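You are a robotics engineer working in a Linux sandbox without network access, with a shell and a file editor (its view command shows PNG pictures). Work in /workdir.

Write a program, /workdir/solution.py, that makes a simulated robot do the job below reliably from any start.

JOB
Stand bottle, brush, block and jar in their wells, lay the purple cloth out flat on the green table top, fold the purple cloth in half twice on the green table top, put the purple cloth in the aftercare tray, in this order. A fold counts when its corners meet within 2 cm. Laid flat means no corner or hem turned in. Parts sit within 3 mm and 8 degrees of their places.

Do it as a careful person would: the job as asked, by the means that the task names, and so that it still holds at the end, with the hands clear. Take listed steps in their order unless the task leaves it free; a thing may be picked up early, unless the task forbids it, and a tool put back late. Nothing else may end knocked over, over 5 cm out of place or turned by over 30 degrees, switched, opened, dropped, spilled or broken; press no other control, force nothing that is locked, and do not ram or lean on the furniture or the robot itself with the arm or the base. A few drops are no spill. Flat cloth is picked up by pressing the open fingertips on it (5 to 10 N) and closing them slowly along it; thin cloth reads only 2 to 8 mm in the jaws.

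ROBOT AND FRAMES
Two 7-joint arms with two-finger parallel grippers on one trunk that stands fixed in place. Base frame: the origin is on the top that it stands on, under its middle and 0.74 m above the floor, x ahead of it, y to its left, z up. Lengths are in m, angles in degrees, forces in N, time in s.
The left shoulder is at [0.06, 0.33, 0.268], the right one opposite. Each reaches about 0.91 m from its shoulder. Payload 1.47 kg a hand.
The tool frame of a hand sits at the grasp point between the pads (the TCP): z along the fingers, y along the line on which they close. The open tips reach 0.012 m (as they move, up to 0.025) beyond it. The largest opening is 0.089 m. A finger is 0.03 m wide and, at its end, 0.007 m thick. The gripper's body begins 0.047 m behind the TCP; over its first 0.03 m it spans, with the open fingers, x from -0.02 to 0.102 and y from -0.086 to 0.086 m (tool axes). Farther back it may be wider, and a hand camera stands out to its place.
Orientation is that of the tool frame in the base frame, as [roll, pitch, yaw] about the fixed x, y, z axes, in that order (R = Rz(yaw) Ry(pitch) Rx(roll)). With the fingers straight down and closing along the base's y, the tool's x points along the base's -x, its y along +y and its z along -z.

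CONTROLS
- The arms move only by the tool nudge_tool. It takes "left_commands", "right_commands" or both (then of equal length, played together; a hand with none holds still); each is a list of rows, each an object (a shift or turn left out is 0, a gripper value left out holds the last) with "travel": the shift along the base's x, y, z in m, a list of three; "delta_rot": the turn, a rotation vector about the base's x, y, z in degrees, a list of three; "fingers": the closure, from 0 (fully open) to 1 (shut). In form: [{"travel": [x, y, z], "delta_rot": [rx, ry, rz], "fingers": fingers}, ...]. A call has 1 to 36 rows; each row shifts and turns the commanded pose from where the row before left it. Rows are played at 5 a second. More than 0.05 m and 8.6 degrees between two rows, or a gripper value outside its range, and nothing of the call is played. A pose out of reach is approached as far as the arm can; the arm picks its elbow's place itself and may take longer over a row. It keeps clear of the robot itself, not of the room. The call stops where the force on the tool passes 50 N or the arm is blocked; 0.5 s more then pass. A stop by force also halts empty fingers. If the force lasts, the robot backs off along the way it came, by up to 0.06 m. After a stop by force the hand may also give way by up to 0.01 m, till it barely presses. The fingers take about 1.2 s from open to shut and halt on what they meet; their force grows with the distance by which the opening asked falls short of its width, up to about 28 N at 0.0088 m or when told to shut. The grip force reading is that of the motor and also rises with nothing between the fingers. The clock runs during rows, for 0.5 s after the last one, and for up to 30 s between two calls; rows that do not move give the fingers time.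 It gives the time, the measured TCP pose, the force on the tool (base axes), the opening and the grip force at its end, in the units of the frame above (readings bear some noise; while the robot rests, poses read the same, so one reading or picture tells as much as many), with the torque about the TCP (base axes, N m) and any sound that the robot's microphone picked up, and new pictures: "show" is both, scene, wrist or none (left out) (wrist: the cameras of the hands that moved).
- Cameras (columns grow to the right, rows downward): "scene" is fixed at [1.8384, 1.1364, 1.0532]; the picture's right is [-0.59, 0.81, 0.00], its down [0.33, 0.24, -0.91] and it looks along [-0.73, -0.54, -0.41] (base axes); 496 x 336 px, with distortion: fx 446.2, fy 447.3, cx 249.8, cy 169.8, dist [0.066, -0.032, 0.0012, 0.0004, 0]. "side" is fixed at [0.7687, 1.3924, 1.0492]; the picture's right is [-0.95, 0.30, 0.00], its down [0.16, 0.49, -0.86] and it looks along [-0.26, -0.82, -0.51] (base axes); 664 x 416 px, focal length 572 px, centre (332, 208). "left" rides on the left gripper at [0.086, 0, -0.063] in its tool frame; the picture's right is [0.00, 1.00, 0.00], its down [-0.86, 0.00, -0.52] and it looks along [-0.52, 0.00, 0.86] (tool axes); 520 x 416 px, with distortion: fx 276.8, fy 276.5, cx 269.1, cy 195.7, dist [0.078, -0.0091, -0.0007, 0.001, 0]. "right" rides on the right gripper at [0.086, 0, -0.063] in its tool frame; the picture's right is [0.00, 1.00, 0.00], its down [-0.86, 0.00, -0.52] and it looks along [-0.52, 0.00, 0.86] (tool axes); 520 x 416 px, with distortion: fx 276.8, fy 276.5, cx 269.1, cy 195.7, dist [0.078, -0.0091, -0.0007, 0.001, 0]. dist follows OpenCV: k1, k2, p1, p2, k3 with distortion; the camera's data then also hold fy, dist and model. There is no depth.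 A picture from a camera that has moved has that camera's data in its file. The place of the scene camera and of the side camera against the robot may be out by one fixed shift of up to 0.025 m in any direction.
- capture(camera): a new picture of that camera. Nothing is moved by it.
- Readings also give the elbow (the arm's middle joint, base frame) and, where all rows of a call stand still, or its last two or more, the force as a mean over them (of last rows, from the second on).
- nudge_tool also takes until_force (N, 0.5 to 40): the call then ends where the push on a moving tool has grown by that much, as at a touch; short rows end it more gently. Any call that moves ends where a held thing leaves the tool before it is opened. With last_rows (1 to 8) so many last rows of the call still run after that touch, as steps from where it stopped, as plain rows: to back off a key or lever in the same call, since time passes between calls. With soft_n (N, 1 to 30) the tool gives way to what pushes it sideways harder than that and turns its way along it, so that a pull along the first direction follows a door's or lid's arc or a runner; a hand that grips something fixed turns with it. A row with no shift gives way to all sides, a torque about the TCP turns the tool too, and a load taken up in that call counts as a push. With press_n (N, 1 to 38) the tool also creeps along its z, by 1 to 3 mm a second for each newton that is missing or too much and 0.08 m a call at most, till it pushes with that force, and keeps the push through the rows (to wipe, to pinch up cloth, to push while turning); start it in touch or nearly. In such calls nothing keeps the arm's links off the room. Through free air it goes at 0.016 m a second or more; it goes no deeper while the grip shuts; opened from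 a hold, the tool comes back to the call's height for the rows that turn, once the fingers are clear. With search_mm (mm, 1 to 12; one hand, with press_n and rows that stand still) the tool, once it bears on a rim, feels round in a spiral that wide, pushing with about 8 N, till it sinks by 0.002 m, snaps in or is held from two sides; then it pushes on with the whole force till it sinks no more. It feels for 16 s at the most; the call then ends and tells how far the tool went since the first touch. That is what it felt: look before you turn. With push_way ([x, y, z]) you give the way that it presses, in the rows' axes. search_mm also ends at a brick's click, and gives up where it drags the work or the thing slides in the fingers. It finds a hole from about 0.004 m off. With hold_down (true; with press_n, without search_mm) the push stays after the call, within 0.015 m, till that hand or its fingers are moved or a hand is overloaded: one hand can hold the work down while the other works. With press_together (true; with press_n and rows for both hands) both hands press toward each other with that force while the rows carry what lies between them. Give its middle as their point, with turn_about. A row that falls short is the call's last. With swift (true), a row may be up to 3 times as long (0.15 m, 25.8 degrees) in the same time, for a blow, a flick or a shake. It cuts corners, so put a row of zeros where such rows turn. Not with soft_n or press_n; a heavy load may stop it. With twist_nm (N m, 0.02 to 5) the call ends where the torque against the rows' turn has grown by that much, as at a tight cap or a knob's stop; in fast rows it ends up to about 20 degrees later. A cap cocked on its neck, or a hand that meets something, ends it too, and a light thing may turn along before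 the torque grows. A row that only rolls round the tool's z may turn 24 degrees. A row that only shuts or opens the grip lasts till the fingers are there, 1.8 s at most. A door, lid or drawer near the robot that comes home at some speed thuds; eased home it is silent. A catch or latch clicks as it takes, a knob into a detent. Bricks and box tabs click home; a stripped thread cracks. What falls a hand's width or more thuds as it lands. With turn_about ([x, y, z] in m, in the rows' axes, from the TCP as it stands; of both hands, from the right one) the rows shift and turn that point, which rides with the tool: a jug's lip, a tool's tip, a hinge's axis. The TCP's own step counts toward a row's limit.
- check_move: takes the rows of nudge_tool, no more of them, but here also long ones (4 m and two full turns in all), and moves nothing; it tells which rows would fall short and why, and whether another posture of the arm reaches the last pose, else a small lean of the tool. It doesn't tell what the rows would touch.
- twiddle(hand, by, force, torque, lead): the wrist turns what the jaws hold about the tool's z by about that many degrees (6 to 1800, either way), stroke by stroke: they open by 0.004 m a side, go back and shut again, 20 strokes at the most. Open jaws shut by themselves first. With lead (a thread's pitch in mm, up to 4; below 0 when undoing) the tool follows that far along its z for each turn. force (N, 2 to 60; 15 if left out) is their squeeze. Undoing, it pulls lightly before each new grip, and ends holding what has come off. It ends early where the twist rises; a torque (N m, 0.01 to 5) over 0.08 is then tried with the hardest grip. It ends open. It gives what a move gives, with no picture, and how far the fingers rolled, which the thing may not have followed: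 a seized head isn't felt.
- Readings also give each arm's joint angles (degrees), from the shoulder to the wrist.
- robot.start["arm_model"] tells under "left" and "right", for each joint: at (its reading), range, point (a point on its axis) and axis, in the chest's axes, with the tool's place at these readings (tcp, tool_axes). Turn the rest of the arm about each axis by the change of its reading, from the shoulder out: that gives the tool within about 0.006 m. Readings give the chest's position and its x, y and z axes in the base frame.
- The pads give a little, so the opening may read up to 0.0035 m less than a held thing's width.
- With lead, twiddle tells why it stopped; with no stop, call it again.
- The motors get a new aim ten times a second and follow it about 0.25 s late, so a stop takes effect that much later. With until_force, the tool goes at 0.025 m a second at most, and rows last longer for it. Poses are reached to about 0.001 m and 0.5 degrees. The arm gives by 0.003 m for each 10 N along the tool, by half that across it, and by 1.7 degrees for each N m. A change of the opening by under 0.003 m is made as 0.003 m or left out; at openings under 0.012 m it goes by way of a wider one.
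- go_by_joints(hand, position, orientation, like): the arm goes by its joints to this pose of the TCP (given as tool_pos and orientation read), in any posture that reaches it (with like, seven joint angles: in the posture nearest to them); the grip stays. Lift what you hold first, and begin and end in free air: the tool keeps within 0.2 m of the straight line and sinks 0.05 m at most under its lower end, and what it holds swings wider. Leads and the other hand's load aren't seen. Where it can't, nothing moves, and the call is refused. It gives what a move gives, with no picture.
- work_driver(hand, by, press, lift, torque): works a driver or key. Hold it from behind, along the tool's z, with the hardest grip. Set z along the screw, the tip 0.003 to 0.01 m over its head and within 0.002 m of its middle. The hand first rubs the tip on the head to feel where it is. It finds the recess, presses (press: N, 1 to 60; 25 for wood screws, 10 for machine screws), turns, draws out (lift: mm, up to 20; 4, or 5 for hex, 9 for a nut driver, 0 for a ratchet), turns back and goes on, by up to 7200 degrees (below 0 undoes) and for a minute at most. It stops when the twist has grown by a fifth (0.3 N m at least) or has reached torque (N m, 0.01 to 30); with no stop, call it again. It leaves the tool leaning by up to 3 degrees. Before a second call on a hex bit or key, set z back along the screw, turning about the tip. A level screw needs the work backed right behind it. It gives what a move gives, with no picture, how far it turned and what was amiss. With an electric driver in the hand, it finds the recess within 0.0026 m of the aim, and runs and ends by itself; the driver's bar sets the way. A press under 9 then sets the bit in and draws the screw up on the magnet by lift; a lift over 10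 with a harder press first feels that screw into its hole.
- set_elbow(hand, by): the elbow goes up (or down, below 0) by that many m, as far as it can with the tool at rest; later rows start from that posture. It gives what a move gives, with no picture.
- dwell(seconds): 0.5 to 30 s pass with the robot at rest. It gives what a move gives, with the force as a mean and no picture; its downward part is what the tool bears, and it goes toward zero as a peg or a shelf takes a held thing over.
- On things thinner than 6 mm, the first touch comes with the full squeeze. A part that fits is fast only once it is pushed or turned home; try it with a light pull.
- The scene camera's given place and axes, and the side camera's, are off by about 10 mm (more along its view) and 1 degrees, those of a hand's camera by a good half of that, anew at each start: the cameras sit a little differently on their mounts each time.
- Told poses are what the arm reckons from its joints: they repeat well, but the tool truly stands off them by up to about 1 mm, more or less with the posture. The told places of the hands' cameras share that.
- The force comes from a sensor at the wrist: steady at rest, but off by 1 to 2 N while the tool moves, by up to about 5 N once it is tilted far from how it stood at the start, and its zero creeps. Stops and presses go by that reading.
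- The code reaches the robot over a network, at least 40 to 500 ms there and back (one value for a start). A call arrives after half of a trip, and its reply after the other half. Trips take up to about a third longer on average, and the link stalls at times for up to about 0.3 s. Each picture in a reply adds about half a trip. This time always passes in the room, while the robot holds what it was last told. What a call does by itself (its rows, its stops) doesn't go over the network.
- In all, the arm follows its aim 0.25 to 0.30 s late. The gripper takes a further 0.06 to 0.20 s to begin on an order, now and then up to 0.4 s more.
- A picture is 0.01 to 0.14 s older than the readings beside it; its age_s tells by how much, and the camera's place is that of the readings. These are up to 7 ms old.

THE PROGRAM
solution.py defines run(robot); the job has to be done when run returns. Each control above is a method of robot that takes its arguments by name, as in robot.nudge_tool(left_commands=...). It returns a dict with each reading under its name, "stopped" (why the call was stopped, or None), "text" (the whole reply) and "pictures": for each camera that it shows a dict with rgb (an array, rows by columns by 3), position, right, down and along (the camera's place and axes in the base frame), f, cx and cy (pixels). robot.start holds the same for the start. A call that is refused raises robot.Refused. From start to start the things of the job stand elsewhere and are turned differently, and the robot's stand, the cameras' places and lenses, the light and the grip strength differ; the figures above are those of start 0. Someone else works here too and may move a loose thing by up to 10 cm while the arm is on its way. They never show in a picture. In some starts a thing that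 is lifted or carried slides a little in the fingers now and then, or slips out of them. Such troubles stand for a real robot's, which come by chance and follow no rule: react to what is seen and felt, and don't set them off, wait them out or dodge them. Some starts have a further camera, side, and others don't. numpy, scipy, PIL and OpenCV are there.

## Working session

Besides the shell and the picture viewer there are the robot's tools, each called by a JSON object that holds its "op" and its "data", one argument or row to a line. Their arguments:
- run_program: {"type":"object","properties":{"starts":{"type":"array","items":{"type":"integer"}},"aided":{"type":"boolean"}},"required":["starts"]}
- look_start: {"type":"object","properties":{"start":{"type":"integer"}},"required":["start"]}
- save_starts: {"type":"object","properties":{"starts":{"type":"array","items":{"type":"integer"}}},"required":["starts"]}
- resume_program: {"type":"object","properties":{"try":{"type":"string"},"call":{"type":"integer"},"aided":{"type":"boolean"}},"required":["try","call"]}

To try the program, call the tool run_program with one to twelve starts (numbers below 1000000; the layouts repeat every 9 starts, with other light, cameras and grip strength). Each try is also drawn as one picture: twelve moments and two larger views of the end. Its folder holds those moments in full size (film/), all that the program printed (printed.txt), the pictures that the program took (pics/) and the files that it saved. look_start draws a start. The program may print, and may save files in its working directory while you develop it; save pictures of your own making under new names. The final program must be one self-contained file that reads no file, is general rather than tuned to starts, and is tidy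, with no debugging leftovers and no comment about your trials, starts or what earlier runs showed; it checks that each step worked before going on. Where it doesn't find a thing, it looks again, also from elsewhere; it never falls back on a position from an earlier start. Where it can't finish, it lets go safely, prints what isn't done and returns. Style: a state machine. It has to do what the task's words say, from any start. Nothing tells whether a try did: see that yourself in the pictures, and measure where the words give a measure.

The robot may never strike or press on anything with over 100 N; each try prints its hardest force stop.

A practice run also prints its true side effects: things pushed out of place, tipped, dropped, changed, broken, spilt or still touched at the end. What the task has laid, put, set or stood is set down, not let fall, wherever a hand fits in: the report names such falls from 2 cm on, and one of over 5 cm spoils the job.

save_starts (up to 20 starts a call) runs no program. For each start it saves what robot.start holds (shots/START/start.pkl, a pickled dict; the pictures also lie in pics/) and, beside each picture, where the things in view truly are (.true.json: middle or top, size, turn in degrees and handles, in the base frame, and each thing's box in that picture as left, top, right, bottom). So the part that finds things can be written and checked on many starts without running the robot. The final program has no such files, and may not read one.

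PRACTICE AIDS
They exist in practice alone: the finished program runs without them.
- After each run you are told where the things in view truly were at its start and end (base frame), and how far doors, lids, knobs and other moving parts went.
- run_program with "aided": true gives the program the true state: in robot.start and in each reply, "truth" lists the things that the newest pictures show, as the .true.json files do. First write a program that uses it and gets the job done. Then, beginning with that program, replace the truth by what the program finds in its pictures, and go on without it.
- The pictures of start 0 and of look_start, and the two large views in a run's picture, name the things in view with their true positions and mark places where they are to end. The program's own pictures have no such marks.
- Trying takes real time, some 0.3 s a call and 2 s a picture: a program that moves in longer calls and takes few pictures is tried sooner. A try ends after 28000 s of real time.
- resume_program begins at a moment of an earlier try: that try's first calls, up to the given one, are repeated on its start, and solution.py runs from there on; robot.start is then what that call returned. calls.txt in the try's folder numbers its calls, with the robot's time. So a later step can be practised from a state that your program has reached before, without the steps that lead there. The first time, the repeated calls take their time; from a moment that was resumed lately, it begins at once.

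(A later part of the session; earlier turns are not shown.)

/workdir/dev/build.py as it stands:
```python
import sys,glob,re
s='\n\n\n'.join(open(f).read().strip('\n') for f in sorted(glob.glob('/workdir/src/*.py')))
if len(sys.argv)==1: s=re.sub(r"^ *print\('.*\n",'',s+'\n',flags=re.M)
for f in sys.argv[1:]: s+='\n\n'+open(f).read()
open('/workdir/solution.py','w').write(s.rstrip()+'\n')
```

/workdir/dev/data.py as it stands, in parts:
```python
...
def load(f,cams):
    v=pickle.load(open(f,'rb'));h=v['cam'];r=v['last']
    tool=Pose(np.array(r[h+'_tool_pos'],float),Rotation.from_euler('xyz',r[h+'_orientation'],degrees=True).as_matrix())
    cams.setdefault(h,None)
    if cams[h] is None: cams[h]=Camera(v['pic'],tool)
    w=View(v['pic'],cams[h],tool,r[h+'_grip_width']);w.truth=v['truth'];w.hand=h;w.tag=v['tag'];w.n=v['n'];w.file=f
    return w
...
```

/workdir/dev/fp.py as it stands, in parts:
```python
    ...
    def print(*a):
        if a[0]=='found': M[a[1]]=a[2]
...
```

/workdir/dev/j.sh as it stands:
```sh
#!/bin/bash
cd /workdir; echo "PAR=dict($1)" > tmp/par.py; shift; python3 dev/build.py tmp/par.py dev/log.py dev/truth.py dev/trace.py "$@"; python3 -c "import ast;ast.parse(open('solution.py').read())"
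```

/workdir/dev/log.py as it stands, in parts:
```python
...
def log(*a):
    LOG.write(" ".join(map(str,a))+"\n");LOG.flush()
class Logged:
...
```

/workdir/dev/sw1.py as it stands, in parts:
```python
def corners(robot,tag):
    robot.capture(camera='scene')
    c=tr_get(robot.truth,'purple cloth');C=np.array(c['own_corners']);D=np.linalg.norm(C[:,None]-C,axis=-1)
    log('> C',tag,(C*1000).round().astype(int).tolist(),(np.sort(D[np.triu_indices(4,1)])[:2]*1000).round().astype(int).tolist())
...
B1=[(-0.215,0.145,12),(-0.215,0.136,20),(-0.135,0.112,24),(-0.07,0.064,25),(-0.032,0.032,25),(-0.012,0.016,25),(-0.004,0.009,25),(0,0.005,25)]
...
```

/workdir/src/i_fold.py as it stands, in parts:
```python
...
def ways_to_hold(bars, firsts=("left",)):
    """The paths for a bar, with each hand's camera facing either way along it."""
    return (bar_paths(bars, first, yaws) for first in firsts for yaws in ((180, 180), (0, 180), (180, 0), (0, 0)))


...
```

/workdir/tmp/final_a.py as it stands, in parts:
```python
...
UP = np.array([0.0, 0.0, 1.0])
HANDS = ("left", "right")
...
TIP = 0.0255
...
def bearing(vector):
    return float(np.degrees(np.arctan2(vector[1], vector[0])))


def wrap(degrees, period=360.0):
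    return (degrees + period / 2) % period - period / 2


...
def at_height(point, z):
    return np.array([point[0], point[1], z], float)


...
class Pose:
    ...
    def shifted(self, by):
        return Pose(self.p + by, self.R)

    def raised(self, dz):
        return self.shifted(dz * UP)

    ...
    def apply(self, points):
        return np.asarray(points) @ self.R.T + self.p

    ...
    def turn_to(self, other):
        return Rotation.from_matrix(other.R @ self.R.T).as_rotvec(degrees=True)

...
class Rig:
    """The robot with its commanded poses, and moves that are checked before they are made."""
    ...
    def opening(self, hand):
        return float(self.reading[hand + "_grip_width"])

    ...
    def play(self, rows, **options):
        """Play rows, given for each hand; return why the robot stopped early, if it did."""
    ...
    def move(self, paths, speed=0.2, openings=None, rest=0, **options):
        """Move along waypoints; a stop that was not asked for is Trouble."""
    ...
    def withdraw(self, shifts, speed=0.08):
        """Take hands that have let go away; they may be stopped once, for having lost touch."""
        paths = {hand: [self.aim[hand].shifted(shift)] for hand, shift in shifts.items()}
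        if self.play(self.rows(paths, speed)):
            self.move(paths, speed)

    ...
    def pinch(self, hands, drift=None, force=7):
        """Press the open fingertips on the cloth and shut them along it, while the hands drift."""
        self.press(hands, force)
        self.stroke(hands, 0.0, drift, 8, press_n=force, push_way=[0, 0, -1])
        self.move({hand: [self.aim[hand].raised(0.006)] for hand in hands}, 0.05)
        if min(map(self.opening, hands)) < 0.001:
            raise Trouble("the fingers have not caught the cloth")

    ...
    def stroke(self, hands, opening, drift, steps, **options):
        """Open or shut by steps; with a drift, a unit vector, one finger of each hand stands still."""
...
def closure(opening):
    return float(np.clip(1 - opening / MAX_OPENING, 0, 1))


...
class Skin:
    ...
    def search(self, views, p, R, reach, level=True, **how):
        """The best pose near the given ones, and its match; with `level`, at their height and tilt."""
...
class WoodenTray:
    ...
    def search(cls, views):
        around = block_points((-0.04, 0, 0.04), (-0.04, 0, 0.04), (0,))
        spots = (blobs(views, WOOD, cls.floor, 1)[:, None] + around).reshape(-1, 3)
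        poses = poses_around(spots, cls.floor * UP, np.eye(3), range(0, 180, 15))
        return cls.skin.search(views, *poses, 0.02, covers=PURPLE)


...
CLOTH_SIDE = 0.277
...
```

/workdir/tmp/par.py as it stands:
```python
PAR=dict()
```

```bash
cd /workdir && cat > tmp/x.py <<'EOF'
def run(robot):
    try:
        robot=Logged(robot);rig=Rig(robot)
        L,R=(rig.aim[h].apply(TIP*UP) for h in HANDS);mid=(L+R)/2;span=np.linalg.norm(R-L)
        crease=np.array([0.544-0.012-CLOTH_SIDE/2,mid[1]+0.105,0]);aim0=dict(rig.aim)
        def paths(bars):
            return min(ways_to_hold(bars,('left',)),key=lambda p:sum(np.linalg.norm(aim0[h].turn_to(p[h][0])) for h in HANDS))
        start=wrap(bearing(R-L),180)
        corners(robot,'pinched')
        p=paths([(at_height(mid,0.15),start,0,span)]+[(crease+(0,y,z),0,r,span) for y,z,r in B1])
        rig.move({h:p[h][:3] for h in HANDS},0.1,rest=2)
        corners(robot,'   hang');[robot.capture(camera=h) for h in HANDS]
        rig.move({h:p[h][3:] for h in HANDS},0.5,rest=2,swift=True)
        corners(robot,'laid');[robot.capture(camera=h) for h in HANDS]
        rig.stroke(HANDS, 0.03, np.array([0, 1.0, 0]), 3)
        corners(robot,'open')
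        rig.withdraw(dict.fromkeys(HANDS, (0, 0.02, 0.05)), 0.06)
        corners(robot,'away')
    except Exception: log(traceback.format_exc())
EOF
dev/j.sh "" dev/sw1.py tmp/x.py
```

```text
(no output)
```

{"op": "resume_program", "data": {
  "try": "099_start104",
  "call": 153,
  "aided": true
}}

```text
start 104: the program ran to its end; ended at 362 s after 15 calls; force stops 0; side effects: none; picture: runs/100_start104/film.png
truly, at the start (base frame, m): aftercare tray middle [0.379, -0.384, 0.014], turned 90.0 degrees; chain wash bottle middle [0.257, -0.12, 0.04], turned 106.0 degrees; chain brush middle [0.313, -0.132, 0.038], turned 110.0 degrees; buffing block middle [0.405, -0.221, 0.03], turned 89.0 degrees; polish jar middle [0.464, -0.135, 0.021], turned 109.0 degrees; purple cloth middle [0.341, 0.23, 0.014], its own corners [[0.463, 0.172, 0.006], [0.462, 0.318, 0.006], [0.196, 0.299, 0.008], [0.204, 0.143, 0.007]], 60% lying open; green table top top [0.185, -0.072, 0.0], turned -90.0 degrees; aftercare tray top [0.411, -0.384, 0.004], turned -90.0 degrees; wooden tray middle [0.338, 0.216, 0.009], turned 93.0 degrees
truly, at the end (base frame, m): aftercare tray middle [0.381, -0.387, 0.014], turned 89.0 degrees; chain wash bottle middle [0.288, -0.453, 0.044], turned 106.0 degrees; chain brush middle [0.288, -0.411, 0.042], turned 110.0 degrees; buffing block middle [0.289, -0.374, 0.034], turned 89.0 degrees; polish jar middle [0.29, -0.324, 0.025], turned 109.0 degrees; purple cloth middle [0.408, -0.039, 0.003], its own corners [[0.263, -0.127, 0.001], [0.537, -0.116, 0.002], [0.564, -0.043, 0.006], [0.297, -0.121, 0.001]], 57% lying open; green table top top [0.185, -0.072, 0.0], turned -90.0 degrees; aftercare tray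 top [0.413, -0.388, 0.004], turned -91.0 degrees; wooden tray middle [0.338, 0.216, 0.009], turned 93.0 degrees; battery pack middle [0.27, 0.468, 0.025], turned 90.0 degrees
```

```bash
cd /workdir && cut -c1-250 runs/100_start104/log.txt; ls runs/100_start104; python3 - <<'EOF'
import pickle,glob,cv2,numpy as np
fs=sorted(glob.glob('/workdir/runs/100_start104/v*.pkl'))
ims=[]
for f in fs:
    d=pickle.load(open(f,'rb'));im=d['pic']['rgb'][...,::-1].copy();im=cv2.resize(im,(480,360));cv2.putText(im,f[-16:],(3,14),0,0.5,(0,0,255),1);ims.append(im)
ims=ims[1:7]
cv2.imwrite('/workdir/tmp/m.png',np.vstack([np.hstack(ims[:3]),np.hstack(ims[3:6])]))
EOF
```

```text
  #1 capture scene 
> C pinched [[248, -235, 2], [525, -233, 2], [536, -15, 1], [261, 13, 4]] [218, 248]
  #2 354s nudge  l p[0.2683, -0.2115, 0.1603] F[0.3, 0.3, 0.2] w0.0030 q[-1, 47, 79, 113, -56, 47, 102] r p[0.5187, -0.2114, 0.161] F[-0.6, 0.0, 0.3] w0.0022 q[-30, 18, 57, 115, -36, 69, 44]  
  #3 capture scene 
> C    hang [[243, -224, 14], [514, -220, 1], [546, -227, 47], [274, -223, 11]] [31, 56]
  #4 capture left 
  #5 capture right 
  #6 357s nudge {'swift': True} l p[0.268, 0.006, 0.0286] F[0.4, 0.1, 0.2] w0.0030 q[-37, 42, 69, 151, -90, 16, 111] r p[0.5184, 0.0058, 0.0294] F[-1.0, -0.2, 2.9] w0.0022 q[14, 56, 44, 80, -52, 84, 69]  
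  #7 capture scene 
> C laid [[248, -129, 1], [525, -140, 2], [556, -74, 6], [282, -126, 1]] [34, 73]
  #8 capture left 
  #9 capture right 
  #10 359s nudge  l p[0.2681, 0.0194, 0.029] F[-0.5, -0.6, 1.8] w0.0296 q[-40, 41, 70, 153, -90, 14, 109] r p[0.5187, 0.0196, 0.0292] F[0.0, -0.2, 2.8] w0.0303 q[16, 58, 43, 76, -51, 85, 68]  
  #11 capture scene 
> C open [[261, -126, 1], [536, -119, 2], [561, -48, 8], [295, -121, 1]] [34, 76]
  #12 362s nudge  l p[0.2677, 0.0392, 0.0789] F[-0.2, 0.2, 0.0] w0.0296 q[-63, 44, 92, 160, -70, 23, 91] r p[0.5191, 0.0392, 0.0783] F[-0.1, 0.2, 0.2] w0.0300 q[20, 56, 44, 70, -48, 91, 66]  
  #13 capture scene 
> C away [[263, -127, 1], [537, -116, 2], [564, -43, 6], [297, -121, 1]] [35, 78]
calls.txt
film
film.png
log.txt
pics
printed.txt
solution.py
v001_scene.pkl
v003_scene.pkl
v004_left.pkl
v005_right.pkl
v007_scene.pkl
v008_left.pkl
v009_right.pkl
v011_scene.pkl
v013_scene.pkl
```

View /workdir/tmp/m.png

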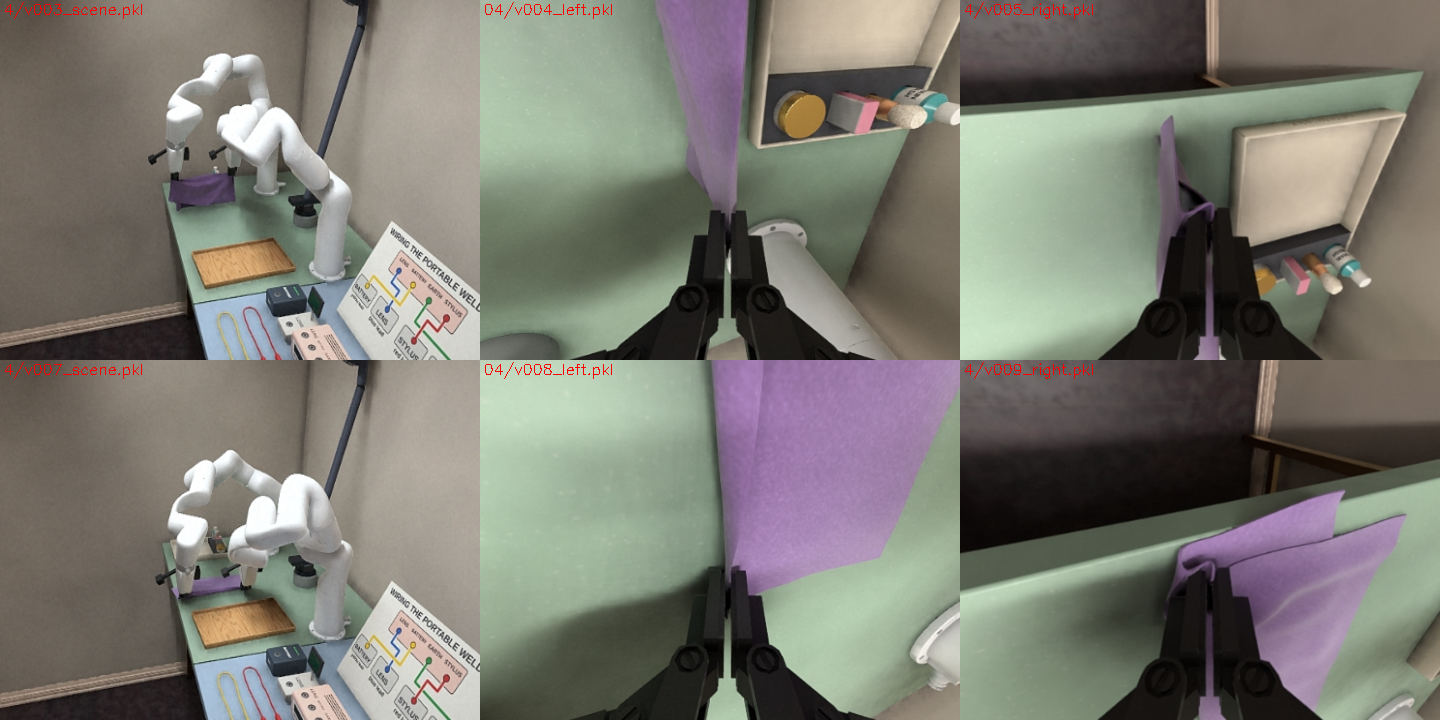

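```bash
cd /workdir && python3 - <<'EOF'
import glob,re
for r in sorted(glob.glob('runs/09[0-9]_*')):
    try: L=open(r+'/log.txt').read().split('\n')
    except: continue
    st='';o=[]
    for i,l in enumerate(L):
        if l.startswith('STATE'): st=l.split()[1]
        if l.startswith('> pinched'):
            t=[int(re.search(r'#\d+ (\d+)s',x)[1]) for x in L[i-3:i-1]]
            o.append('%s %ds %s'%(st[:4],t[1]-t[0],l[10:]))
    if o: print(r[5:],' | '.join(o))
EOF
```

```text
090_start100 DRAW 2s [0.0023] | LAY_ 3s [0.0023, 0.0023] | FOLD 23s [0.0027, 0.0023]
090_start101 DRAW 3s [0.0023] | LAY_ 3s [0.0023, 0.0023] | FOLD 19s [0.0023, 0.0027]
090_start105 DRAW 2s [0.0024] | LAY_ 2s [0.0029, 0.0029] | FOLD 13s [0.0024, 0.0029]
090_start107 DRAW 3s [0.0024] | LAY_ 2s [0.0024, 0.0024] | FOLD 19s [0.0028, 0.0028]
090_start114 DRAW 3s [0.0023] | LAY_ 2s [0.0023, 0.0023] | FOLD 4s [0.0023, 0.0023]
090_start93 DRAW 2s [0.0024] | LAY_ 2s [0.0024, 0.0024] | FOLD 13s [0.0029, 0.0029]
090_start94 DRAW 2s [0.0024] | LAY_ 3s [0.0024, 0.0024] | FOLD 14s [0.0028, 0.0028]
090_start95 DRAW 2s [0.0019] | LAY_ 2s [0.0029, 0.0029] | FOLD 10s [0.0029, 0.0029]
090_start96 DRAW 2s [0.0024] | LAY_ 3s [0.0028, 0.0028] | FOLD 12s [0.0028, 0.0028]
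090_start97 DRAW 2s [0.0019] | LAY_ 3s [0.0024, 0.0024] | FOLD 15s [0.0024, 0.0024]
090_start98 DRAW 3s [0.0023] | LAY_ 3s [0.0023, 0.0026] | FOLD 7s [0.0023, 0.0026]
090_start99 DRAW 3s [0.0024] | LAY_ 2s [0.0024, 0.0024] | LAY_ 3s [0.0024, 0.0024] | FOLD 8s [0.0024, 0.0029]
091_start99 FOLD 10s [0.0024, 0.0031]Traceback (most recent call last):
  File "<stdin>", line 9, in <module>
TypeError: 'NoneType' object is not subscriptable
```

```bash
cd /workdir && cat > tmp/x.py <<'EOF'
def run(robot):
    try:
        robot=Logged(robot);rig=Rig(robot)
        corners(robot,'pressed')
        rows={h:[{"fingers": closure(w), "travel": [0.0002*(-1)**k,0,0]} for k,w in enumerate(np.linspace(rig.opening(h),0,9)[1:])]+[{}] for h in HANDS}
        rig.play(rows,press_n=7,push_way=[0,0,-1])
        corners(robot,'pinched')
        rig.move({hand: [rig.aim[hand].raised(0.006)] for hand in HANDS}, 0.05)
        [robot.capture(camera=h) for h in HANDS]
        rig.move({hand: [rig.aim[hand].raised(0.13)] for hand in HANDS}, 0.1,rest=2)
        corners(robot,'hang')
    except Exception: log(traceback.format_exc())
EOF
dev/j.sh "" dev/sw1.py tmp/x.py
```

```text
(no output)
```

{"op": "resume_program", "data": {
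  "try": "099_start104",
  "call": 151,
  "aided": true
}}

```text
start 104: the program ran to its end; ended at 345 s after 10 calls; force stops 0; side effects: ck cloth is still touched; picture: runs/101_start104/film.png
truly, at the start (base frame, m): aftercare tray middle [0.379, -0.384, 0.014], turned 90.0 degrees; chain wash bottle middle [0.257, -0.12, 0.04], turned 106.0 degrees; chain brush middle [0.313, -0.132, 0.038], turned 110.0 degrees; buffing block middle [0.405, -0.221, 0.03], turned 89.0 degrees; polish jar middle [0.464, -0.135, 0.021], turned 109.0 degrees; purple cloth middle [0.341, 0.23, 0.014], its own corners [[0.463, 0.172, 0.006], [0.462, 0.318, 0.006], [0.196, 0.299, 0.008], [0.204, 0.143, 0.007]], 60% lying open; green table top top [0.185, -0.072, 0.0], turned -90.0 degrees; aftercare tray top [0.411, -0.384, 0.004], turned -90.0 degrees; wooden tray middle [0.338, 0.216, 0.009], turned 93.0 degrees
truly, at the end (base frame, m): aftercare tray middle [0.381, -0.387, 0.014], turned 89.0 degrees; chain wash bottle middle [0.288, -0.453, 0.044], turned 106.0 degrees; chain brush middle [0.288, -0.411, 0.042], turned 110.0 degrees; buffing block middle [0.289, -0.374, 0.034], turned 89.0 degrees; polish jar middle [0.29, -0.324, 0.025], turned 109.0 degrees; purple cloth middle [0.391, -0.108, 0.078], its own corners [[0.239, -0.107, 0.009], [0.515, -0.125, 0.002], [0.54, -0.121, 0.05], [0.27, -0.11, 0.009]], 14% lying open; green table top top [0.185, -0.072, 0.0], turned -90.0 degrees; aftercare tray top [0.413, -0.388, 0.004], turned -91.0 degrees; wooden tray middle [0.338, 0.216, 0.009], turned 93.0 degrees
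```

```bash
cd /workdir && cut -c1-250 runs/101_start104/log.txt
```

```text
  #1 capture scene 
> C pressed [[249, -252, 1], [523, -253, 2], [525, 26, 2], [250, 23, 4]] [274, 275]
  #2 340s nudge {'press_n': 7, 'push_way': [0, 0, -1]} l p[0.2632, -0.1126, 0.0262] F[0.5, 0.5, 6.2] w0.0030 q[3, 50, 67, 120, -60, 54, 106] r p[0.514, -0.1085, 0.0265] F[-2.2, -0.1, 7.0] w0.0019 q[-20, 36, 48, 118, -40, 43, 53]  
  #3 capture scene 
> C pinched [[250, -237, 2], [527, -233, 2], [536, -16, 1], [259, 10, 4]] [217, 247]
  #4 341s nudge  l p[0.2627, -0.1106, 0.0286] F[0.2, 0.3, 0.3] w0.0030 q[2, 50, 68, 121, -60, 54, 106] r p[0.5129, -0.1096, 0.0296] F[-0.8, 0.4, 0.2] w0.0019 q[-20, 36, 48, 118, -39, 43, 52]  
  #5 capture left 
  #6 capture right 
  #7 345s nudge  l p[0.2625, -0.1106, 0.1593] F[0.2, 0.2, 0.1] w0.0030 q[-8, 41, 86, 117, -46, 68, 98] r p[0.5132, -0.1095, 0.1605] F[-0.5, 0.0, 0.0] w0.0019 q[-32, 22, 63, 114, -23, 58, 42]  
  #8 capture scene 
> C hang [[238, -107, 9], [515, -125, 2], [540, -122, 50], [270, -108, 9]] [32, 54]
```

```bash
cd /workdir && python3 - <<'EOF'
import glob,re,numpy as np
E=[]
for r in sorted(glob.glob('runs/0[89][0-9]_*')):
    try: L=open(r+'/log.txt').read().split('\n')
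    except: continue
    for i,l in enumerate(L):
        if l.startswith('STATE FOLD_ONCE') and L[i-1].startswith('> TRUE cloth [[') and L[i-2].startswith('> cloth'):
            T=np.array(eval(L[i-1][13:L[i-1].index(']]')+2]))[:,:2];S=1000*np.array(eval(L[i-2][8:L[i-2].index(']]')+2]))
            T=T[[np.linalg.norm(T-s,axis=1).argmin() for s in S]];d=S-T
            E.append([d[[0,3],1].mean(),d[[1,2],1].mean(),d[[0,3],0].mean(),d[[1,2],0].mean()])
E=np.array(E);print(len(E),E.mean(0).round(1),E.std(0).round(1),E.min(0).round(1),E.max(0).round(1));print(np.sort(E[:,1]).round(1))
EOF
cat > tmp/x.py <<'EOF'
def run(robot):
    try:
        robot=Logged(robot);rig=Rig(robot)
        rig.move({h:[rig.aim[h].shifted((0,dy,0))] for h,dy in zip(HANDS,PAR['dy'])},openings=dict.fromkeys(HANDS,PAR['w']),rest=4)
        rig.pinch(HANDS)
        corners(robot,'pinched')
        rig.move({hand: [rig.aim[hand].raised(0.13)] for hand in HANDS}, 0.1,rest=2)
        corners(robot,'hang')
    except Exception: log(traceback.format_exc())
EOF
dev/j.sh "w=0.028,dy=(-0.009,0.001)" dev/sw1.py tmp/x.py
```

```text
46 [ 0.7 -0.2  1.4 -1.9] [1.7 1.2 1.1 1. ] [-1.9 -2.5 -1.2 -4.3] [8.3 4.2 3.9 0.2]
[-2.5 -2.3 -1.8 -1.8 -1.6 -1.5 -1.4 -1.4 -1.2 -1.1 -1.1 -1.  -0.8 -0.8
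 -0.8 -0.7 -0.6 -0.5 -0.5 -0.5 -0.5 -0.4 -0.4 -0.4 -0.3 -0.3 -0.3 -0.1
 -0.1 -0.  -0.   0.1  0.3  0.3  0.4  0.4  0.5  0.6  0.8  0.9  1.   1.2
  1.3  1.6  1.7  4.2]
```

{"op": "resume_program", "data": {
  "try": "099_start104",
  "call": 148,
  "aided": true
}}

```text
start 104: the program ran to its end; ended at 338 s after 8 calls; force stops 0; side effects: ck cloth is still touched; picture: runs/102_start104/film.png
truly, at the start (base frame, m): aftercare tray middle [0.379, -0.384, 0.014], turned 90.0 degrees; chain wash bottle middle [0.257, -0.12, 0.04], turned 106.0 degrees; chain brush middle [0.313, -0.132, 0.038], turned 110.0 degrees; buffing block middle [0.405, -0.221, 0.03], turned 89.0 degrees; polish jar middle [0.464, -0.135, 0.021], turned 109.0 degrees; purple cloth middle [0.341, 0.23, 0.014], its own corners [[0.463, 0.172, 0.006], [0.462, 0.318, 0.006], [0.196, 0.299, 0.008], [0.204, 0.143, 0.007]], 60% lying open; green table top top [0.185, -0.072, 0.0], turned -90.0 degrees; aftercare tray top [0.411, -0.384, 0.004], turned -90.0 degrees; wooden tray middle [0.338, 0.216, 0.009], turned 93.0 degrees
truly, at the end (base frame, m): aftercare tray middle [0.381, -0.387, 0.014], turned 89.0 degrees; chain wash bottle middle [0.288, -0.453, 0.044], turned 106.0 degrees; chain brush middle [0.288, -0.411, 0.042], turned 110.0 degrees; buffing block middle [0.289, -0.374, 0.034], turned 89.0 degrees; polish jar middle [0.29, -0.324, 0.025], turned 109.0 degrees; purple cloth middle [0.387, -0.112, 0.002], its own corners [[0.241, -0.242, 0.001], [0.518, -0.25, 0.002], [0.523, 0.018, 0.001], [0.248, 0.01, 0.004]], 95% lying open; green table top top [0.185, -0.072, 0.0], turned -90.0 degrees; aftercare tray top [0.413, -0.388, 0.004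], turned -91.0 degrees; wooden tray middle [0.338, 0.216, 0.009], turned 93.0 degrees
```

```bash
cd /workdir && cut -c1-250 runs/102_start104/log.txt
```

```text
  #1 327s nudge  l p[0.2624, -0.1198, 0.0373] F[-0.3, 0.3, 0.3] w0.0278 q[3, 50, 69, 119, -59, 57, 105] r p[0.5136, -0.1083, 0.0379] F[-0.3, 0.1, 0.4] w0.0278 q[-21, 35, 50, 118, -39, 44, 52]  
  #2 329s nudge {'until_force': 4.8999999999999995} l p[0.2624, -0.1205, 0.0268] F[-0.2, -0.2, 1.5] w0.0278 q[4, 51, 67, 118, -60, 55, 106] STOP stopped in row 6 (left hand): the force on the tool changed by as much as was asked 
  #3 331s nudge {'until_force': 4.8999999999999995} r p[0.5142, -0.1079, 0.0271] F[-0.2, 0.1, 1.4] w0.0278 q[-20, 36, 48, 118, -40, 43, 53] STOP stopped in row 5 (right hand): the force on the tool changed by as much as was asked 
  #4 332s nudge {'press_n': 7, 'push_way': [0, 0, -1]} l p[0.2627, -0.1215, 0.0264] F[-0.5, 1.8, 7.9] w0.0278 q[4, 51, 67, 118, -60, 55, 106] r p[0.5142, -0.1079, 0.0267] F[-1.0, -0.2, 8.2] w0.0278 q[-20, 36, 48, 118, -40, 43, 53]  
  #5 337s nudge {'press_n': 7, 'push_way': [0, 0, -1]} l p[0.2635, -0.1218, 0.026] F[0.2, 0.5, 7.6] w0.0011 q[4, 51, 67, 118, -60, 55, 106] r p[0.5142, -0.1082, 0.0261] F[-0.5, 0.2, 6.3] w0.0000 q[-19, 36, 47, 118, -40, 43, 53]  
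  #6 338s nudge  l p[0.2629, -0.1203, 0.0284] F[0.0, 0.1, 0.4] w0.0011 q[4, 51, 67, 119, -60, 55, 106] r p[0.5133, -0.1083, 0.0286] F[-0.4, 0.0, 0.4] w0.0000 q[-20, 36, 48, 118, -40, 43, 52]  
> pinched [0.0011, 0.0]
Traceback (most recent call last):
  File "solution.py", line 2490, in run
    rig.pinch(HANDS)
    ~~~~~~~~~^^^^^^^
  File "solution.py", line 603, in pinch
    raise Trouble("the fingers have not caught the cloth")
<run_path>.Trouble: the fingers have not caught the cloth
```

```bash
cd /workdir && cat > tmp/x.py <<'EOF'
def run(robot):
    try:
        robot=Logged(robot);rig=Rig(robot)
        corners(robot,'pressed')
        for k,w in enumerate(np.linspace(rig.opening('left'),0,9)[1:]):
            rig.play({h:[{"fingers": closure(w), "travel": [0.001*(-1)**k,0,0]},{}] for h in HANDS},press_n=7,push_way=[0,0,-1])
            corners(robot,'pinched');robot.capture(camera='right')
        rig.move({hand: [rig.aim[hand].raised(0.13)] for hand in HANDS}, 0.1,rest=2)
        corners(robot,'hang')
    except Exception: log(traceback.format_exc())
EOF
dev/j.sh "" dev/sw1.py tmp/x.py
```

```text
(no output)
```

{"op": "resume_program", "data": {
  "try": "099_start104",
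  "call": 151,
  "aided": true
}}

```text
start 104: the program ran to its end; ended at 353 s after 29 calls; force stops 0; side effects: ck cloth is still touched; picture: runs/103_start104/film.png
truly, at the start (base frame, m): aftercare tray middle [0.379, -0.384, 0.014], turned 90.0 degrees; chain wash bottle middle [0.257, -0.12, 0.04], turned 106.0 degrees; chain brush middle [0.313, -0.132, 0.038], turned 110.0 degrees; buffing block middle [0.405, -0.221, 0.03], turned 89.0 degrees; polish jar middle [0.464, -0.135, 0.021], turned 109.0 degrees; purple cloth middle [0.341, 0.23, 0.014], its own corners [[0.463, 0.172, 0.006], [0.462, 0.318, 0.006], [0.196, 0.299, 0.008], [0.204, 0.143, 0.007]], 60% lying open; green table top top [0.185, -0.072, 0.0], turned -90.0 degrees; aftercare tray top [0.411, -0.384, 0.004], turned -90.0 degrees; wooden tray middle [0.338, 0.216, 0.009], turned 93.0 degrees
truly, at the end (base frame, m): aftercare tray middle [0.381, -0.387, 0.014], turned 89.0 degrees; chain wash bottle middle [0.288, -0.453, 0.044], turned 106.0 degrees; chain brush middle [0.288, -0.411, 0.042], turned 110.0 degrees; buffing block middle [0.289, -0.374, 0.034], turned 89.0 degrees; polish jar middle [0.29, -0.324, 0.025], turned 109.0 degrees; purple cloth middle [0.391, -0.109, 0.071], its own corners [[0.239, -0.109, 0.002], [0.514, -0.15, 0.002], [0.539, -0.12, 0.041], [0.269, -0.109, 0.002]], 17% lying open; green table top top [0.185, -0.072, 0.0], turned -90.0 degrees; aftercare tray top [0.413, -0.388, 0.004], turned -91.0 degrees; wooden tray middle [0.338, 0.216, 0.009], turned 93.0 degrees
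```

```bash
cd /workdir && grep -v capture runs/103_start104/log.txt | sed 's/q\[[^]]*\]//g; s/{[^}]*}//' | cut -c1-200; python3 - <<'EOF'
import pickle,glob,cv2,numpy as np
fs=sorted(glob.glob('/workdir/runs/103_start104/v*right.pkl'))
ims=[]
for f in fs:
    d=pickle.load(open(f,'rb'));im=d['pic']['rgb'][150:330,170:370,::-1].copy();im=cv2.resize(im,None,fx=1.8,fy=1.8);cv2.putText(im,f[-14:],(3,14),0,0.5,(0,0,255),1);ims.append(im)
cv2.imwrite('/workdir/tmp/m.png',np.vstack([np.hstack(ims[:4]),np.hstack(ims[4:8])]))
EOF
```

```text
> C pressed [[249, -252, 1], [523, -253, 2], [525, 26, 2], [250, 23, 4]] [274, 275]
  #2 332s nudge  l p[0.2631, -0.1125, 0.0264] F[-0.4, 0.5, 7.4] w0.0303  r p[0.5149, -0.1086, 0.0266] F[-1.6, 0.0, 6.8] w0.0303   
> C pinched [[249, -252, 1], [525, -250, 2], [526, 24, 1], [250, 21, 4]] [273, 274]
  #5 334s nudge  l p[0.263, -0.1123, 0.0267] F[0.4, 1.0, 8.4] w0.0259  r p[0.5151, -0.1088, 0.0268] F[0.3, -0.3, 7.5] w0.0266   
> C pinched [[250, -250, 1], [526, -248, 2], [527, 22, 1], [250, 19, 4]] [269, 270]
  #8 336s nudge  l p[0.2635, -0.1123, 0.0268] F[-0.8, 0.1, 8.0] w0.0211  r p[0.5153, -0.109, 0.027] F[-0.6, -0.3, 6.6] w0.0211   
> C pinched [[251, -248, 1], [526, -246, 2], [528, 19, 1], [250, 16, 4]] [264, 265]
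  #11 337s nudge  l p[0.2634, -0.1122, 0.0269] F[0.2, -0.9, 5.6] w0.0170  r p[0.515, -0.1088, 0.027] F[-1.0, -0.5, 8.1] w0.0178   
> C pinched [[251, -245, 1], [526, -244, 2], [528, 17, 1], [250, 14, 4]] [259, 261]
  #14 339s nudge  l p[0.2639, -0.1118, 0.0267] F[-0.6, -0.2, 5.8] w0.0118  r p[0.5151, -0.1088, 0.0269] F[-1.8, -0.1, 6.8] w0.0118   
> C pinched [[251, -243, 1], [527, -240, 2], [528, 13, 1], [251, 12, 4]] [253, 255]
  #17 341s nudge  l p[0.2639, -0.112, 0.0265] F[0.7, 0.8, 8.1] w0.0085  r p[0.5147, -0.1087, 0.0268] F[-1.0, -0.6, 8.2] w0.0089   
> C pinched [[251, -240, 1], [527, -239, 2], [528, 12, 1], [251, 10, 4]] [250, 251]
  #20 343s nudge  l p[0.2639, -0.1121, 0.0262] F[0.5, 0.3, 6.2] w0.0030  r p[0.5147, -0.1088, 0.0266] F[-2.6, -1.2, 7.1] w0.0033   
> C pinched [[251, -238, 2], [528, -234, 2], [533, -3, 1], [255, 8, 4]] [231, 246]
  #23 350s nudge  l p[0.2638, -0.1121, 0.0262] F[1.7, 0.7, 7.8] w0.0030  r p[0.5143, -0.1089, 0.0266] F[-0.6, -0.1, 6.4] w0.0030   
> C pinched [[251, -238, 2], [528, -234, 2], [533, -3, 1], [255, 8, 4]] [231, 246]
  #26 353s nudge  l p[0.2624, -0.1106, 0.1528] F[0.1, 0.0, 0.1] w0.0030  r p[0.5131, -0.109, 0.1529] F[-0.7, 0.0, -0.1] w0.0030   
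> C hang [[239, -110, 2], [514, -150, 2], [539, -118, 41], [269, -111, 2]] [30, 56]
```

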